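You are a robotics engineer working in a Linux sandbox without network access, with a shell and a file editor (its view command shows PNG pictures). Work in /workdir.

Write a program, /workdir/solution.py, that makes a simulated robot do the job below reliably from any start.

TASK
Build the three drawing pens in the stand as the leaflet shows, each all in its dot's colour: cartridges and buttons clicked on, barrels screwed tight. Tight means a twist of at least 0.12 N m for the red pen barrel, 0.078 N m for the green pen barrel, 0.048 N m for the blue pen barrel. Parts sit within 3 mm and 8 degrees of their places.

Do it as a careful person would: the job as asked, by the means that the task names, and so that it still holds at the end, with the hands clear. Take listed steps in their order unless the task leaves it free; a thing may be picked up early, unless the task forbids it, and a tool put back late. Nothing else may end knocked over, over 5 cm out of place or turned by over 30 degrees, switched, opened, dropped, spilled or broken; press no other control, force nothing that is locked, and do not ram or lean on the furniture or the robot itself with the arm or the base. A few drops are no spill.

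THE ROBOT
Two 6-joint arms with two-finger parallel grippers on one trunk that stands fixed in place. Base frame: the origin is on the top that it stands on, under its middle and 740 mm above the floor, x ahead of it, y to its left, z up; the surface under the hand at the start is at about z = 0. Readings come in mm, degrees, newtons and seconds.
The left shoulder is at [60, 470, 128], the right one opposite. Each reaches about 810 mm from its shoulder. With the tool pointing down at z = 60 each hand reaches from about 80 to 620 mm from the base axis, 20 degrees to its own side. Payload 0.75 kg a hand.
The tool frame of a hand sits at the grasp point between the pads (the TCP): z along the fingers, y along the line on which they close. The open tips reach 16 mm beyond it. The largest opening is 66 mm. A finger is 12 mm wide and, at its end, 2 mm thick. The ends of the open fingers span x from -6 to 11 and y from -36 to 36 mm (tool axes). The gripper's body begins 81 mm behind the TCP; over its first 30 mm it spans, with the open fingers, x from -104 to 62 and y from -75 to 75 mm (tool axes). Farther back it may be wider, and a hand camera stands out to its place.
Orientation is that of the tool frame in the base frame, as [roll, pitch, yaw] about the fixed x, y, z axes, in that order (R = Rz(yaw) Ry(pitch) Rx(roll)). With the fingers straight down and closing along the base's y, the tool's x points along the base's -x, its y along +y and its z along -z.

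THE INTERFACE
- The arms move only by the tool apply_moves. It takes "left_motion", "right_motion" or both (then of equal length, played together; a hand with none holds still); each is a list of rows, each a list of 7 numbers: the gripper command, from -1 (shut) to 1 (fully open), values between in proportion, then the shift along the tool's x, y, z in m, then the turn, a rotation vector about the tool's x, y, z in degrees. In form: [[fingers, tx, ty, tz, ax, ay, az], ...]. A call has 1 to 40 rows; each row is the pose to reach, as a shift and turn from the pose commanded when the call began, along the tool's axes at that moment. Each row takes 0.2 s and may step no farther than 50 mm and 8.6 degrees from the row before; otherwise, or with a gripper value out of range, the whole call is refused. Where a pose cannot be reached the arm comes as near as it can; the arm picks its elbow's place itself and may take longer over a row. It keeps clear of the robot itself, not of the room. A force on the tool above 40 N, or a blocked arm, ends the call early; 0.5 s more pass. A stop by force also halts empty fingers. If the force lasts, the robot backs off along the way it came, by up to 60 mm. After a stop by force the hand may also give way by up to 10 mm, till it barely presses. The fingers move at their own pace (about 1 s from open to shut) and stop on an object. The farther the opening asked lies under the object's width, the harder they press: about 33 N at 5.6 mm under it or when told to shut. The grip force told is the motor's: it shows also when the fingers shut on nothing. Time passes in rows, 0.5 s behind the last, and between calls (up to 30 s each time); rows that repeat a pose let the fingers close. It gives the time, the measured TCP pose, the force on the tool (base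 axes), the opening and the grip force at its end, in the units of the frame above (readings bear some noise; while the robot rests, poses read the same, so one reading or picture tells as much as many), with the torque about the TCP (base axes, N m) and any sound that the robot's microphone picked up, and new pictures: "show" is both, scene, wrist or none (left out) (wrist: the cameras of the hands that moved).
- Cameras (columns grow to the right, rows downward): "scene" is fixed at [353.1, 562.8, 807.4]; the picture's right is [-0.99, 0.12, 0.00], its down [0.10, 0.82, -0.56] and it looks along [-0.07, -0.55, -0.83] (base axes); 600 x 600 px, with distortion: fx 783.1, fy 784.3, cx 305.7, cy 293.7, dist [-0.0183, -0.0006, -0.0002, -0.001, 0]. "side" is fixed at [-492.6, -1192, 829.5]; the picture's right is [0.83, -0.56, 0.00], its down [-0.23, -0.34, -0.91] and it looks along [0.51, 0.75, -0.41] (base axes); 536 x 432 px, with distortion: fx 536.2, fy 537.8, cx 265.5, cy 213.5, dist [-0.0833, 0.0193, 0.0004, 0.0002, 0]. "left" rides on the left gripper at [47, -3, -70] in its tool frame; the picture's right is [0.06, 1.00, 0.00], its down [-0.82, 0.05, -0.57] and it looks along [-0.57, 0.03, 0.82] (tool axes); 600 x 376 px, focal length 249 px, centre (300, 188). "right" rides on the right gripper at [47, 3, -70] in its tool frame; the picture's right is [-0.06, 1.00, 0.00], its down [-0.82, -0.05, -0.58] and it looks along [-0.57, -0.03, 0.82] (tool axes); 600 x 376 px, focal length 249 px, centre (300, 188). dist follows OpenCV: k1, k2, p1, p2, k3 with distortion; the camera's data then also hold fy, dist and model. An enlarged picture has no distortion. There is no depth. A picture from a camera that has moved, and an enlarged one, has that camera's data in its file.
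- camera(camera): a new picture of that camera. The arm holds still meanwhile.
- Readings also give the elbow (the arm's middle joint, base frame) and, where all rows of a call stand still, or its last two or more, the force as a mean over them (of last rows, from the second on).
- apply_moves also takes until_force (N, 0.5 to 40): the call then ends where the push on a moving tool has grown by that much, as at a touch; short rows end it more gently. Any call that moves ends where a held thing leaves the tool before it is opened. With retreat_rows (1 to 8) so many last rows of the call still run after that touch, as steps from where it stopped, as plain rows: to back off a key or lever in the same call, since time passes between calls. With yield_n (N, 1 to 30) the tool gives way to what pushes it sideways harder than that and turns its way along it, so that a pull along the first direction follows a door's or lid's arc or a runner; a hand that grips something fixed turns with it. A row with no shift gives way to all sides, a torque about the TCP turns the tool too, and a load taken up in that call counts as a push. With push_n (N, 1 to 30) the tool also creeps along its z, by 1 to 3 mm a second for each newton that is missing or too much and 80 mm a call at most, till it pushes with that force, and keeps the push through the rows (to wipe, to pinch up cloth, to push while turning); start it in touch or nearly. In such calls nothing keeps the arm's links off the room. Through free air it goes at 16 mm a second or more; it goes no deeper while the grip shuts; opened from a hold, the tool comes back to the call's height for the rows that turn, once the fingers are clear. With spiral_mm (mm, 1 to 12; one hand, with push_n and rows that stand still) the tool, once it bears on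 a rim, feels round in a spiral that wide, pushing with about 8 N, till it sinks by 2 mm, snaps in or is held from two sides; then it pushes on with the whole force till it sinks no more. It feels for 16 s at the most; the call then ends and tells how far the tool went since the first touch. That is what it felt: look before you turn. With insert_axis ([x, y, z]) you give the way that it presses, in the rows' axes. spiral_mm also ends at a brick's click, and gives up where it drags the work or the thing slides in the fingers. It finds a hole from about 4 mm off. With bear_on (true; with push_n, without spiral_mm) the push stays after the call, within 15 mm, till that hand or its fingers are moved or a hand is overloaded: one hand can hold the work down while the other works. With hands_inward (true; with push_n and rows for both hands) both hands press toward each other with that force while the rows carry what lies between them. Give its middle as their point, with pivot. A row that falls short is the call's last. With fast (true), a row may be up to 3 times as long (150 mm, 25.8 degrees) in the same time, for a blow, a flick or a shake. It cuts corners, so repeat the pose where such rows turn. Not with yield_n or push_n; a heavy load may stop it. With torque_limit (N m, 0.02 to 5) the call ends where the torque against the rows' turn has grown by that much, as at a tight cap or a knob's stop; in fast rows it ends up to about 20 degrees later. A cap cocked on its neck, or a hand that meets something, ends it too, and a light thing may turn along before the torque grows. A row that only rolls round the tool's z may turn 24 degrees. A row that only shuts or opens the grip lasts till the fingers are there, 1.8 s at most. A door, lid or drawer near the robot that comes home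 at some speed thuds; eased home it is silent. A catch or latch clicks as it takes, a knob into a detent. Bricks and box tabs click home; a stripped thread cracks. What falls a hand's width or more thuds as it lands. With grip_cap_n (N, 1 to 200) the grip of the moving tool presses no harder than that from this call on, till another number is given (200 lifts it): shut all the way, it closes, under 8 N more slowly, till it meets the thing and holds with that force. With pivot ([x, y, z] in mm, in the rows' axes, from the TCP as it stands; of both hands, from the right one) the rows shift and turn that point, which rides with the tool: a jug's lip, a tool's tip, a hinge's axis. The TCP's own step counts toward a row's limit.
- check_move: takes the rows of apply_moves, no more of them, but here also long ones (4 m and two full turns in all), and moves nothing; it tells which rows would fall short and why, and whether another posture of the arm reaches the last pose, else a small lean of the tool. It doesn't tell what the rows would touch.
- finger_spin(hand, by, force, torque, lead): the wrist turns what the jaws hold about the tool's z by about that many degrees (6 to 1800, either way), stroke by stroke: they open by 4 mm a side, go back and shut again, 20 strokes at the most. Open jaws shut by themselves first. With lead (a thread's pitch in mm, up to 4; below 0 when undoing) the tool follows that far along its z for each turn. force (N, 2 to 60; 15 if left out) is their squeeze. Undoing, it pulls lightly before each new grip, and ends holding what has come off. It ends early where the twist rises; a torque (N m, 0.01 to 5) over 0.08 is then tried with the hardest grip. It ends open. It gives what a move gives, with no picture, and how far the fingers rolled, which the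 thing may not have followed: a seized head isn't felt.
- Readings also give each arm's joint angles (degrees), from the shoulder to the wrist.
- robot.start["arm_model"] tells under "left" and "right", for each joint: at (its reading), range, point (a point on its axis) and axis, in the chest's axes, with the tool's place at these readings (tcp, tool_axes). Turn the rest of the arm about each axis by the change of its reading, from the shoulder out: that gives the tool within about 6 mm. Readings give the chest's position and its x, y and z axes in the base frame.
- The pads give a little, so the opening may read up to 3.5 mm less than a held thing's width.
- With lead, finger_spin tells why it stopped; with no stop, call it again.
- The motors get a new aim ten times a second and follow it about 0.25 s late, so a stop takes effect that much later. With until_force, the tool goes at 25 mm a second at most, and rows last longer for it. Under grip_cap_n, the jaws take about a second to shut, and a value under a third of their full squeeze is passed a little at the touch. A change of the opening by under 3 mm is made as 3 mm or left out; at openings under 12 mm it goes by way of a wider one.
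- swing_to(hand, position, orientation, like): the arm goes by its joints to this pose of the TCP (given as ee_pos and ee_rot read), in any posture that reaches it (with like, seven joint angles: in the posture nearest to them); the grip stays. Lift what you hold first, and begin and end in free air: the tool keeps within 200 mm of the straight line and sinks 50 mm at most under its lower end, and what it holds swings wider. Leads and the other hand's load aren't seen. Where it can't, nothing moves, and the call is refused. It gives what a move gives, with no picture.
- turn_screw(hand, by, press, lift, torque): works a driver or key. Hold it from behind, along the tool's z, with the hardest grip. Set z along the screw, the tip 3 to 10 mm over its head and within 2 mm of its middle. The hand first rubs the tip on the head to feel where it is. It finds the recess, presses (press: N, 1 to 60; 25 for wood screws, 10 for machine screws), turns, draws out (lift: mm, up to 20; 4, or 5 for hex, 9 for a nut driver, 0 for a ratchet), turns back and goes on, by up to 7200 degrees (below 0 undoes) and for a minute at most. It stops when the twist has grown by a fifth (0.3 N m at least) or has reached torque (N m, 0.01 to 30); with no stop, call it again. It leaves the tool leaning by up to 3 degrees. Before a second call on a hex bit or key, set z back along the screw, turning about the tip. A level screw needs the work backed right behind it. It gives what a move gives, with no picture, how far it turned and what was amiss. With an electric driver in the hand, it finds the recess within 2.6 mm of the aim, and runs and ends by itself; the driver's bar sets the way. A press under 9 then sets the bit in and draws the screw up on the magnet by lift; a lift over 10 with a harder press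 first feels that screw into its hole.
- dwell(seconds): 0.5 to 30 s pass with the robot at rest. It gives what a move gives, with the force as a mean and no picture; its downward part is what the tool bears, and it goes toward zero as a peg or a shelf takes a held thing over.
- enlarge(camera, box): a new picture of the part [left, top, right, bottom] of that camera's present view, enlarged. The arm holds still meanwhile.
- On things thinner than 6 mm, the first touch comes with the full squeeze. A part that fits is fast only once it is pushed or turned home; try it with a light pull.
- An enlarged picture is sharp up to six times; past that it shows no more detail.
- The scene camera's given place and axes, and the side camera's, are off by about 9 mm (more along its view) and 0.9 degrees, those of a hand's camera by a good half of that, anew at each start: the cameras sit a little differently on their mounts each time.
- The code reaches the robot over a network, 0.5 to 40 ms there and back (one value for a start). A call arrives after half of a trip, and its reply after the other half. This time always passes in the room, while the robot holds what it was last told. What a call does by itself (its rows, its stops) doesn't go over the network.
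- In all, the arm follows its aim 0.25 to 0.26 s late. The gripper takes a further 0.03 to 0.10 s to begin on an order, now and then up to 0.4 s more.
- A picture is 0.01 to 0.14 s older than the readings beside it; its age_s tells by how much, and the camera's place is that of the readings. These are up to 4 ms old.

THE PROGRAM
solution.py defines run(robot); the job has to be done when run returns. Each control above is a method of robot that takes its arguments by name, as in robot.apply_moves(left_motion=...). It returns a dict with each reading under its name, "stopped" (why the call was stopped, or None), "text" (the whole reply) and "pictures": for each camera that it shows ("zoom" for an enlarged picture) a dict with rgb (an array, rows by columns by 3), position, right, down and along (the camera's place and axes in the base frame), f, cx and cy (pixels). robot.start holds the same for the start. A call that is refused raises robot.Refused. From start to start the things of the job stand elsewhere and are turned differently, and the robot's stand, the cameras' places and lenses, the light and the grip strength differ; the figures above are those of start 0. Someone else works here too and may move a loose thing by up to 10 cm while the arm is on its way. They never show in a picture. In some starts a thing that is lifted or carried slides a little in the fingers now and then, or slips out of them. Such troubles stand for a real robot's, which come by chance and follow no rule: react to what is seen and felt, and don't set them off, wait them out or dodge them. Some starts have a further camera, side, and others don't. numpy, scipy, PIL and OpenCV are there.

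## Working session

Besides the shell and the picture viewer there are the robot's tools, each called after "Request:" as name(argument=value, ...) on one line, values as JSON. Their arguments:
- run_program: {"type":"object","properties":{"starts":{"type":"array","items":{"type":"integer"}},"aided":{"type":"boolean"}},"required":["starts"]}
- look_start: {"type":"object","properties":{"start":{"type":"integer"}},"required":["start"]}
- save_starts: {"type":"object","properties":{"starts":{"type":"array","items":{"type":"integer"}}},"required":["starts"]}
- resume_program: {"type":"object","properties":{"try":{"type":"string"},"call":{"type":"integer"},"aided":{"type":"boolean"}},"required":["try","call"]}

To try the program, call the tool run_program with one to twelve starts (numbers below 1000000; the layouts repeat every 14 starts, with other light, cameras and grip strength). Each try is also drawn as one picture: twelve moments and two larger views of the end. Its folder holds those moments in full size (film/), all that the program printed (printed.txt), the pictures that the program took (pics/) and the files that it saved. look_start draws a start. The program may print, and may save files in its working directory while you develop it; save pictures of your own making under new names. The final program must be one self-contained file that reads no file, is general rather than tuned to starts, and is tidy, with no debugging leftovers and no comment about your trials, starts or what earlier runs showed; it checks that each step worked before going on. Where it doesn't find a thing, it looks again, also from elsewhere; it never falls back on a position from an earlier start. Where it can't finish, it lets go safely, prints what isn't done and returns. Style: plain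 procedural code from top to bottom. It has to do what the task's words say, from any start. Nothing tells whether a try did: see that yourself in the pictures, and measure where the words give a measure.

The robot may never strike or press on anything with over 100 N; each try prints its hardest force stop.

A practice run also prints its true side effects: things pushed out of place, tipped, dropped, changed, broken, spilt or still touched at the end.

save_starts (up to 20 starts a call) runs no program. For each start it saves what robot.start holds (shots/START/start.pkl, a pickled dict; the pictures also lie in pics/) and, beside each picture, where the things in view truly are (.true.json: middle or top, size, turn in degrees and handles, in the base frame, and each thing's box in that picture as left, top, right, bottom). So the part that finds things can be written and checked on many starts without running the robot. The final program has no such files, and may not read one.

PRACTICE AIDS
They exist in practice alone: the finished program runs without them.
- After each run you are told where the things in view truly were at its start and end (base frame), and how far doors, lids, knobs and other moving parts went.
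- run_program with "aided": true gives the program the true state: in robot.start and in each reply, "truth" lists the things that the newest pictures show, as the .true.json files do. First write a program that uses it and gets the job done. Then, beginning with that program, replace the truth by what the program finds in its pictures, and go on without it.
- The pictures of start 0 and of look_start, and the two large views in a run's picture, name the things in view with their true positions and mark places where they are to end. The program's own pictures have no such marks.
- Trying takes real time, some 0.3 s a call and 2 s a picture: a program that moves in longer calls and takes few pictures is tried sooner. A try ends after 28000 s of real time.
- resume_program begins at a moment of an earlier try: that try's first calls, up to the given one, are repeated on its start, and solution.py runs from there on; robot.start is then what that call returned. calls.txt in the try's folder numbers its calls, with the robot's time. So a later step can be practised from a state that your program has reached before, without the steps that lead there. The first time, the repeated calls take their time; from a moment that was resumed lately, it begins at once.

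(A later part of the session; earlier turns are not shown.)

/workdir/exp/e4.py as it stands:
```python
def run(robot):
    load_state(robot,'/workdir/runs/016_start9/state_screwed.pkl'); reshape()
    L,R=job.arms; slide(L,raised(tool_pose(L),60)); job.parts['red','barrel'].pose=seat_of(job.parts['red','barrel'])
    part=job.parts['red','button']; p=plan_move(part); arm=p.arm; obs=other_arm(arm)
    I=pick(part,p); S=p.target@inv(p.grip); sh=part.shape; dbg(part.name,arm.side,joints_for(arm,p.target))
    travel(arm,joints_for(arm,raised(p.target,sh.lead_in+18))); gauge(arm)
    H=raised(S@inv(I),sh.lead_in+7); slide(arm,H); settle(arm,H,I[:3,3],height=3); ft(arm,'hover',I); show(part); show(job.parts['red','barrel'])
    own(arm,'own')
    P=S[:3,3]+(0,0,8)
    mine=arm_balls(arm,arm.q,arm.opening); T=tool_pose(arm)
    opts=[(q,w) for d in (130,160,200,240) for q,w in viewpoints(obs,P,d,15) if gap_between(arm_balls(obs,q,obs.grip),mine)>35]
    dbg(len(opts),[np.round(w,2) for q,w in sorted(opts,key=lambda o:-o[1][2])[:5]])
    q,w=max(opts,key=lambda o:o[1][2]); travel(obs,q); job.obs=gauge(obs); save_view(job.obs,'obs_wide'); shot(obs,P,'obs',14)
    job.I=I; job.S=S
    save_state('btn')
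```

```bash
cd /workdir && grep -n "torque_limit" -B22 -A22 exp/e4.py exp/steps.py | cut -c1-200 | sed 's/^exp\/[a-z0-9]*.py.//' | head -110
```

```text
(no output)
```

```bash
cd /workdir && grep -n "def press\|def jz\|^KP" -A5 exp/ph.py | cut -c1-220; grep -l "stroke\|152" exp/*.py; echo; for f in exp/e3.py exp/e4.py; do echo "## $f"; cut -c1-240 $f | head -50; done; grep -h "heard" runs/0*/printed.txt | sed 's/.*\[\(.heard[^]]*\)\].*/\1/' | cut -c1-80| sort | uniq -c
```

```text
41:KP=np.array([57,290,300,57,125,10.4])
42-def roll(arm,by,step=20,rest=0,dq=0,**o):
43-    n=int(np.ceil(abs(by)/step)); return send(arm,[arm.aim+(np.eye(6)[5]*by+dq)*(i+1)/n for i in range(n)],rest,**o)
44:def jz(arm,q,point):
45-    z=lambda q:carry(tool_pose(arm,q),point)[2]
46-    return np.array([(z(q+0.01*e)-z(q)) for e in np.eye(6)])/np.radians(0.01)/1000
47:def press(arm,q,point,F): return np.degrees(-F*jz(arm,q,point)/KP)
48-def push(arm,part,S,I,forces):
49-    pt=I[:3,3]; corr=np.zeros(6)
50-    for F in forces:
51-        now=tool_pose(arm)@I; G=S.copy(); G[2,3]=now[2,3]-1; q=joints_for(arm,G@inv(I),-5)
52-        down=-np.sign(jz(arm,q,pt))*slack(q)*(0,1,1,0,0,0)

## exp/e3.py
def run(robot):
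    load_state(robot,'/workdir/runs/007_start9/state_cal.pkl'); job.parts={}
    L,R=job.arms; arm=R; out=[]
    q0=np.array([ 57.04,28,71.02,27.41,38.66,141.65]); travel(arm,q0); follow(arm,[q0])
    P=lambda q: motor_pose(arm,q)[:3,3]
    for j,delta,inc in ((0,0.8,0.025),(2,1.6,0.04),(4,2.0,0.06),(3,2.5,0.1)):
        J=(P(q0+0.1*np.eye(6)[j])-P(q0))/0.1
        for mode in ('one','slow'):
            a0=arm.q.copy(); send(arm,[a0]); p0=P(arm.q); res=[]; oth=[]
            for k in range(8):
                e=np.eye(6)[j]; tgt=a0+e*(slack(q0)[j]+inc*k)
                back=tgt-delta*e
                send(arm,[back,back]+([tgt] if mode=='one' else list(np.linspace(back,tgt,6)[1:])))
                d=P(arm.q)-p0; res.append(d@unit(J)-inc*k*norm(J)); oth.append(norm(d-(d@unit(J))*unit(J)))
            dbg('J%d'%(j+1),mode,'mm/step %.2f'%(inc*norm(J)),np.array(res),'other',np.array(oth))
    a0=arm.q.copy(); sg=np.array([1,1,-1,1,1,1.]); 
    for mode in ('one','slow'):
        res=[]
        for k in range(8):
            tgt=a0+sg*slack(q0); back=tgt-sg*np.array([0.8,2.2,1.6,2,2,2])
            send(arm,[back,back]+([tgt] if mode=='one' else list(np.linspace(back,tgt,6)[1:]))); res.append(P(arm.q)-P(a0))
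        dbg('all',mode); print(np.array(res).T)
## exp/e4.py
def run(robot):
    load_state(robot,'/workdir/runs/016_start9/state_screwed.pkl'); reshape()
    L,R=job.arms; slide(L,raised(tool_pose(L),60)); job.parts['red','barrel'].pose=seat_of(job.parts['red','barrel'])
    part=job.parts['red','button']; p=plan_move(part); arm=p.arm; obs=other_arm(arm)
    I=pick(part,p); S=p.target@inv(p.grip); sh=part.shape; dbg(part.name,arm.side,joints_for(arm,p.target))
    travel(arm,joints_for(arm,raised(p.target,sh.lead_in+18))); gauge(arm)
    H=raised(S@inv(I),sh.lead_in+7); slide(arm,H); settle(arm,H,I[:3,3],height=3); ft(arm,'hover',I); show(part); show(job.parts['red','barrel'])
    own(arm,'own')
    P=S[:3,3]+(0,0,8)
    mine=arm_balls(arm,arm.q,arm.opening); T=tool_pose(arm)
    opts=[(q,w) for d in (130,160,200,240) for q,w in viewpoints(obs,P,d,15) if gap_between(arm_balls(obs,q,obs.grip),mine)>35]
    dbg(len(opts),[np.round(w,2) for q,w in sorted(opts,key=lambda o:-o[1][2])[:5]])
    q,w=max(opts,key=lambda o:o[1][2]); travel(obs,q); job.obs=gauge(obs); save_view(job.obs,'obs_wide'); shot(obs,P,'obs',14)
    job.I=I; job.S=S
    save_state('btn')
      3 'heard: snap'
      1 'heard: thud'
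```

```bash
cd /workdir && cat runs/018_start9/printed.txt | cut -c1-200 | tail -32; echo ....; cat runs/020_start9/printed.txt | cut -c1-200 | tail -25; ls runs/020_start9 runs/018_start9; grep -n "torque" runs/019_start9/calls.txt | tail -2 | cut -c1-400
```

```text
[13 t200] 6 lag [-0.08  0.58 -0.44  0.3   0.56 -0.23] dq [-0.08 -0.69  1.28  0.   -0.79 -0.09] [-5.9 -9.5 -1. ] [0.27, -0.05, -0.01]
[14 t201] 0 lag [-0.08 -0.16 -0.51  0.29  0.23 -0.15] dq [-0.07 -0.66  0.9   0.   -0.43 -0.18] [-4.5 -6.7 -3.6] [0.27, -0.09, -0.01]
[18 t210] 40 0 [ 60.47  21.13 102.83   3.58  16.76  -3.22]
[19 t212] 0 lag [-0.03  1.   -0.52 -2.53 -0.21  2.64] dq [-0.03  0.04 -0.06  0.2  -0.08 -0.14] [-6.5 -7.9  2.6] [-0.28, 0.05, 0.08]
[20 t213] 3 lag [-0.04  1.32 -0.16 -2.42  0.39  2.57] dq [-0.02  0.08 -0.13  0.05 -0.05 -0.07] [-6.8 -7.9  5.3] [0.22, -0.24, -0.01]
[21 t214] 6 lag [-0.12  1.64  0.21 -1.64  0.88  1.88] dq [ 0.06  0.11 -0.21 -0.76  0.09  0.62] [-4.2 -4.7  9.6] [0.22, -0.2, 0.04]
[22 t216] 9 lag [-0.13  1.9   0.86 -1.48  0.86  1.52] dq [ 0.07  0.21 -0.57 -0.96  0.75  0.98] [ 0.1 -0.6 11.3] [0.29, -0.25, 0.04]
[23 t217] 12 lag [-0.21  2.27  1.14 -0.78  1.5   0.91] dq [ 0.15  0.19 -0.55 -1.7   0.74  1.59] [ 2.2  4.1 15.3] [0.15, -0.17, 0.05]
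[24 t218] 15 lag [-0.1   2.61  1.67 -1.74  1.49  1.79] dq [ 0.04  0.21 -0.79 -0.77  1.38  0.71] [ 0.5  3.6 17. ] [0.39, -0.25, 0.06]
[25 t219] 12 lag [-0.15  2.26  1.43 -1.26  0.72  1.32] dq [ 0.09  0.2  -0.84 -1.22  1.52  1.18] [ 2.1  2.  17.4] [0.05, 0.05, -0.06]
[26 t221] 6 lag [-0.15  1.53  0.76 -1.18 -0.25  0.93] dq [ 0.09  0.22 -0.76 -1.22  1.22  1.58] [-1.3 -1.3 12.5] [-0.33, 0.09, 0.02]
[27 t222] 0 lag [-0.21  0.59  0.17 -0.99 -0.17  0.88] dq [ 0.15  0.45 -0.75 -1.34 -0.12  1.62] [-1.2 -0.5  3. ] [-0.25, 0.08, 0.02]
[31 t229] 35 60 [ 48.1   34.97  76.62  39.56  63.34 -89.2 ]
[32 t230] 0 lag [ 0.35  1.1   0.42 -0.25 -0.48 -0.14] dq [-0.02 -0.02  0.09  0.13 -0.1  -0.03] [-1.4 -4.5  6.8] [-0.22, 0.02, 0.09]
[33 t231] 3 lag [ 0.24  1.46  0.73 -1.74 -0.43  0.02] dq [ 0.1  -0.04  0.01 -0.24 -0.13 -0.19] [ 0.4  0.1 12.5] [-0.01, 0.28, 0.05]
[34 t233] 6 lag [-0.31  2.09  1.02 -1.92 -0.07  0.01] dq [ 0.64 -0.33 -0.04 -1.93 -0.49 -0.18] [-0.1  0.8 16.3] [0.09, 0.23, 0.01]
[35 t234] 9 lag [-0.6   2.5   1.44 -2.81 -0.02  0.12] dq [ 0.93 -0.39 -0.22 -2.89 -0.53 -0.29] [ 3.2  6.5 23. ] [0.07, 0.3, 0.01]
[36 t235] 12 lag [-1.03  2.99  1.9  -3.24  0.12  0.05] dq [ 1.36 -0.53 -0.44 -4.33 -0.66 -0.22] [-2.2  3.  25.4] [0.41, 0.0, -0.25]
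[37 t237] 15 lag [-1.43  3.5   2.19 -3.84  0.36  0.16] dq [ 1.77 -0.69 -0.5  -5.6  -0.89 -0.33] [ 3.4 10.6 30.4] [0.2, 0.3, -0.03]
[38 t238] 12 lag [-1.31  3.1   1.96 -2.33  0.23  0.44] dq [ 1.64 -0.64 -0.5  -5.24 -0.76 -0.61] [-2.4  3.6 25. ] [0.1, -0.41, -0.07]
[39 t239] 6 lag [-0.45  2.11  1.18 -1.31 -0.14  0.28] dq [ 0.78 -0.34 -0.19 -2.53 -0.42 -0.45] [ 4.   5.9 18. ] [-0.22, 0.04, 0.2]
[40 t240] 0 lag [ 0.32  1.16  0.3  -0.26 -0.32  0.27] dq [ 0.01 -0.09  0.2   0.14 -0.26 -0.44] [-0.3 -1.3  7.4] [-0.11, -0.09, 0.0]
[44 t252] 35 -60 [ 72.62  35.29  76.   -37.11  63.55  88.08]
[45 t253] 0 lag [ 0.08  0.74  1.09 -0.01 -0.74  0.22] dq [ 0.03  0.02  0.03 -0.13 -0.04 -0.05] [-0.6  1.8  7.3] [-0.12, 0.13, -0.11]
[46 t255] 3 lag [ 0.25  1.19  1.31  1.36 -0.55  0.13] dq [-0.14 -0.09  0.06  0.36 -0.22  0.04] [ 0.4  0.  11.7] [-0.23, -0.14, -0.08]
[47 t256] 6 lag [ 0.64  1.77  1.55  2.02 -0.19  0.11] dq [-0.52 -0.31  0.06  1.56 -0.56  0.06] [ 2.2  3.7 16.1] [-0.24, -0.25, -0.03]
[48 t257] 9 lag [ 0.97  2.24  1.86  2.81  0.02 -0.13] dq [-0.86 -0.43 -0.01  2.63 -0.76  0.3 ] [ 4.2 -1.5 18.7] [0.15, -0.4, 0.22]
[49 t259] 12 lag [ 1.36  2.64  2.4   3.35 -0.02 -0.07] dq [-1.25 -0.49 -0.32  3.95 -0.71  0.24] [ 4.3  0.9 23.2] [0.04, -0.45, 0.24]
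[50 t260] 15 lag [ 1.77  3.2   2.63  3.94  0.3  -0.3 ] dq [-1.66 -0.7  -0.3   5.21 -1.01  0.47] [10.1 11.  29.2] [-0.32, -0.48, 0.04]
[51 t261] 12 lag [ 1.76  2.86  2.38  2.09  0.29 -0.31] dq [-1.65 -0.7  -0.29  5.21 -1.01  0.48] [ 7.4  7.  23.1] [0.38, 0.01, 0.06]
[52 t262] 6 lag [ 0.85  1.81  1.69  1.19 -0.24 -0.17] dq [-0.74 -0.35 -0.08  2.39 -0.51  0.34] [ 3.4  2.9 15.5] [0.24, 0.07, 0.07]
[53 t264] 0 lag [ 0.03  0.81  0.98 -0.   -0.5  -0.09] dq [ 0.08 -0.05  0.15 -0.13 -0.28  0.26] [-1.3 -7.3  5.9] [0.23, 0.07, 0.1]
....
[11 t195] J1 one mm/step 0.27 [ 0.62  0.19  0.53  2.04  1.38 -0.15  2.31  0.41] other [0.32 1.64 1.34 1.1  1.72 1.8  1.25 0.42]
[20 t211] J1 slow mm/step 0.27 [ 0.32  1.21 -0.49  0.31 -0.59  0.07  1.14  1.23] other [1.61 2.25 2.26 1.82 1.95 1.9  1.79 2.72]
[29 t220] J3 one mm/step 0.33 [-5.01 -3.43 -2.95  0.22 -0.74 -4.56 -1.21 -1.52] other [1.7  2.05 1.53 1.52 1.54 2.14 1.64 3.25]
[38 t236] J3 slow mm/step 0.33 [-1.03 -1.05 -0.32 -0.15 -0.34 -1.25 -2.83 -2.28] other [0.29 0.43 1.73 2.05 2.39 1.37 0.14 0.22]
[47 t246] J5 one mm/step 0.21 [-2.05 -2.01 -2.32  0.09 -1.24 -1.9  -2.54 -0.86] other [1.72 1.58 2.47 0.71 1.45 1.87 1.95 1.94]
[56 t262] J5 slow mm/step 0.21 [-0.39 -1.54 -2.41 -1.23 -1.05  1.35 -0.12 -0.76] other [1.35 1.3  0.82 1.9  1.7  1.04 1.04 0.58]
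[65 t272] J4 one mm/step 0.22 [2.51 1.78 2.32 1.96 2.3  0.44 0.35 1.36] other [0.97 0.9  1.42 1.48 1.78 0.37 1.71 1.38]
[74 t288] J4 slow mm/step 0.22 [3.59 2.66 3.35 1.57 0.34 1.92 3.04 3.61] other [3.71 3.62 3.49 2.59 2.38 1.52 4.09 5.09]
[82 t298] all one
[[ 0.1 -1.  -2.1  1.9  0.1 -1.1  0.3  0.3]
 [ 0.7  1.1  3.7  2.   1.8  2.9  0.5  2.8]
 [-0.9 -3.2 -1.1 -2.   0.  -1.2 -0.8 -2.3]]
[90 t313] all slow
[[-0.2  0.3  0.4  1.5  0.   0.3 -1.2  0.3]
 [ 2.4  2.1  2.   1.1  1.3  2.4  2.9  2.4]
 [-1.1 -1.5  0.  -0.5 -0.9  0.5  1.  -2.6]]
runs/018_start9:
calls.txt
film
film.png
kp.pkl
printed.txt
solution.py

runs/020_start9:
calls.txt
film
film.png
printed.txt
solution.py
```

```bash
cd /workdir && for r in 016 022; do echo "## $r"; ls runs | grep ^$r; done; grep -l torque_limit runs/0{1,2}*/solution.py | tr '\n' ' '; f=$(grep -l torque_limit runs/0{1,2}*/solution.py | tail -1); echo $f; sed -n '/^def run(robot)/,$p' $f | cut -c1-230; tail -22 $(dirname $f)/printed.txt | cut -c1-170; sed -n '/^def run(robot)/,$p' runs/016_start9/solution.py | cut -c1-230
```

```text
## 016
016_start9
## 022
022_start9
runs/017_start9/solution.py runs/019_start9/solution.py runs/024_start9/solution.py runs/024_start9/solution.py
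def run(robot):
    load_state(robot,'/workdir/runs/019_start9/state_last.pkl'); reshape()
    L,R=job.arms; arm=R; part=job.parts['blue','barrel']
    def rep(r):
        t=truth(part); dbg('q6 %.1f lag %.2f'%(arm.q[5],arm.aim[5]-arm.q[5]),'Mz',r['right_moment'][2],'tcp',tool_pose(arm)[:3,3],arm.opening,np.array(t['centre'])-STAND,t['yaw'],t['tilt'],'slip %.0f'%((arm.q[5]+t['yaw'])%360))
    r=roll(arm,30,step=6); rep(r)
    r=roll(arm,230,step=6,torque_limit=0.06); rep(r)
    for k in range(14):
        if arm.q[5]>160: break
        r=roll(arm,4,step=4); rep(r)
[2 t801] q6 -120.7 lag 0.35 Mz 0.0 tcp [  5.41 -61.02 125.78] 13.0 [  6. -61. 101.] -121.0 2 slip 118
   [3 t809 apply_moves] stopped in row 30 (right hand): the torque grew by the amount asked; the commanded pose is now the measured one ['stopped in row 30 (right hand): 
[4 t809] q6 47.8 lag 0.00 Mz 0.07 tcp [  4.11 -61.83 126.98] 12.8 [  5. -61. 102.] 81.0 2 slip 129
[6 t810] q6 50.7 lag 1.12 Mz 0.18 tcp [  3.81 -61.53 126.89] 12.8 [  5. -61. 102.] 79.0 2 slip 130
[8 t810] q6 54.3 lag 1.56 Mz 0.2 tcp [  3.71 -61.43 126.98] 12.8 [  5. -61. 102.] 77.0 2 slip 131
[10 t811] q6 58.1 lag 1.71 Mz 0.25 tcp [  3.41 -61.33 126.88] 12.8 [  5. -61. 102.] 75.0 2 slip 133
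[12 t812] q6 62.1 lag 1.75 Mz 0.28 tcp [  3.41 -60.62 126.9 ] 12.9 [  5. -61. 102.] 74.0 2 slip 136
[14 t813] q6 66.3 lag 1.53 Mz 0.26 tcp [  3.   -60.42 127.09] 13.0 [  5. -61. 102.] 74.0 2 slip 140
[16 t814] q6 70.4 lag 1.39 Mz 0.22 tcp [  2.6  -60.22 127.08] 13.0 [  5. -61. 102.] 75.0 2 slip 145
[18 t814] q6 75.4 lag 0.41 Mz 0.12 tcp [  2.1  -59.82 127.19] 12.8 [  6. -61. 102.] 78.0 2 slip 153
[20 t815] q6 79.0 lag 0.81 Mz 0.11 tcp [  2.1  -59.42 127.19] 12.4 [  6. -61. 102.] 79.0 1 slip 158
[22 t816] q6 82.8 lag 1.04 Mz 0.17 tcp [  2.1  -59.62 127.28] 12.4 [  6. -61. 102.] 78.0 1 slip 161
[24 t816] q6 86.8 lag 1.01 Mz 0.09 tcp [  2.   -59.62 127.48] 12.2 [  6. -62. 102.] 78.0 1 slip 165
[26 t817] q6 90.8 lag 1.03 Mz 0.14 tcp [  1.6  -59.12 127.49] 11.8 [  6. -62. 102.] 79.0 1 slip 170
[28 t818] q6 94.9 lag 0.91 Mz 0.09 tcp [  1.19 -58.92 127.88] 11.4 [  6. -62. 103.] 80.0 2 slip 175
[30 t819] q6 99.1 lag 0.74 Mz 0.11 tcp [  0.79 -58.61 127.89] 10.9 [  6. -62. 103.] 82.0 2 slip 181
[32 t819] q6 103.2 lag 0.60 Mz 0.07 tcp [  0.29 -58.21 127.98] 10.7 [  6. -63. 103.] 82.0 2 slip 185
def run(robot):
    load_state(robot,'/workdir/runs/014_start9/state_pre.pkl'); reshape()
    part=job.parts['red','barrel']; L,R=job.arms; arm=L
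    az=bearing(seat_of(part)[:3,3]-carry(arm.base,arm.shoulder))
    T=frame(seat_of(part)[:3,3]+(0,0,66),(0,0,az))@pitch(180)@spin(-150)@frame((-1,0,0))
    for k in range(4):
        roll(arm,-152-arm.q[5]); slide(arm,raised(T,8)); slide(arm,T)
        arm.grip=0; r=send(arm,[arm.aim],rest=1); dbg('grip',arm.opening,r['left_finger_force'],'t',r['time_s'],tool_pose(arm)[:3,3])
        send(arm,[arm.aim+press(arm,arm.q,(0,0,0),3)])
        for by in ([150,150] if k<3 else [60]+[8]*28):
            r=roll(arm,by,rest=2); t=truth(part); dbg('q6 %.1f lag %.2f'%(arm.q[5],arm.aim[5]-arm.q[5]),'Mz',r['left_moment'][2],'tcp',tool_pose(arm)[:3,3],arm.opening,r['left_finger_force'],np.array(t['centre'])-STAND,t['yaw'],t[
        follow(arm,[arm.q]); set_grip(arm,26); show(part)
    save_state('screwed')
```

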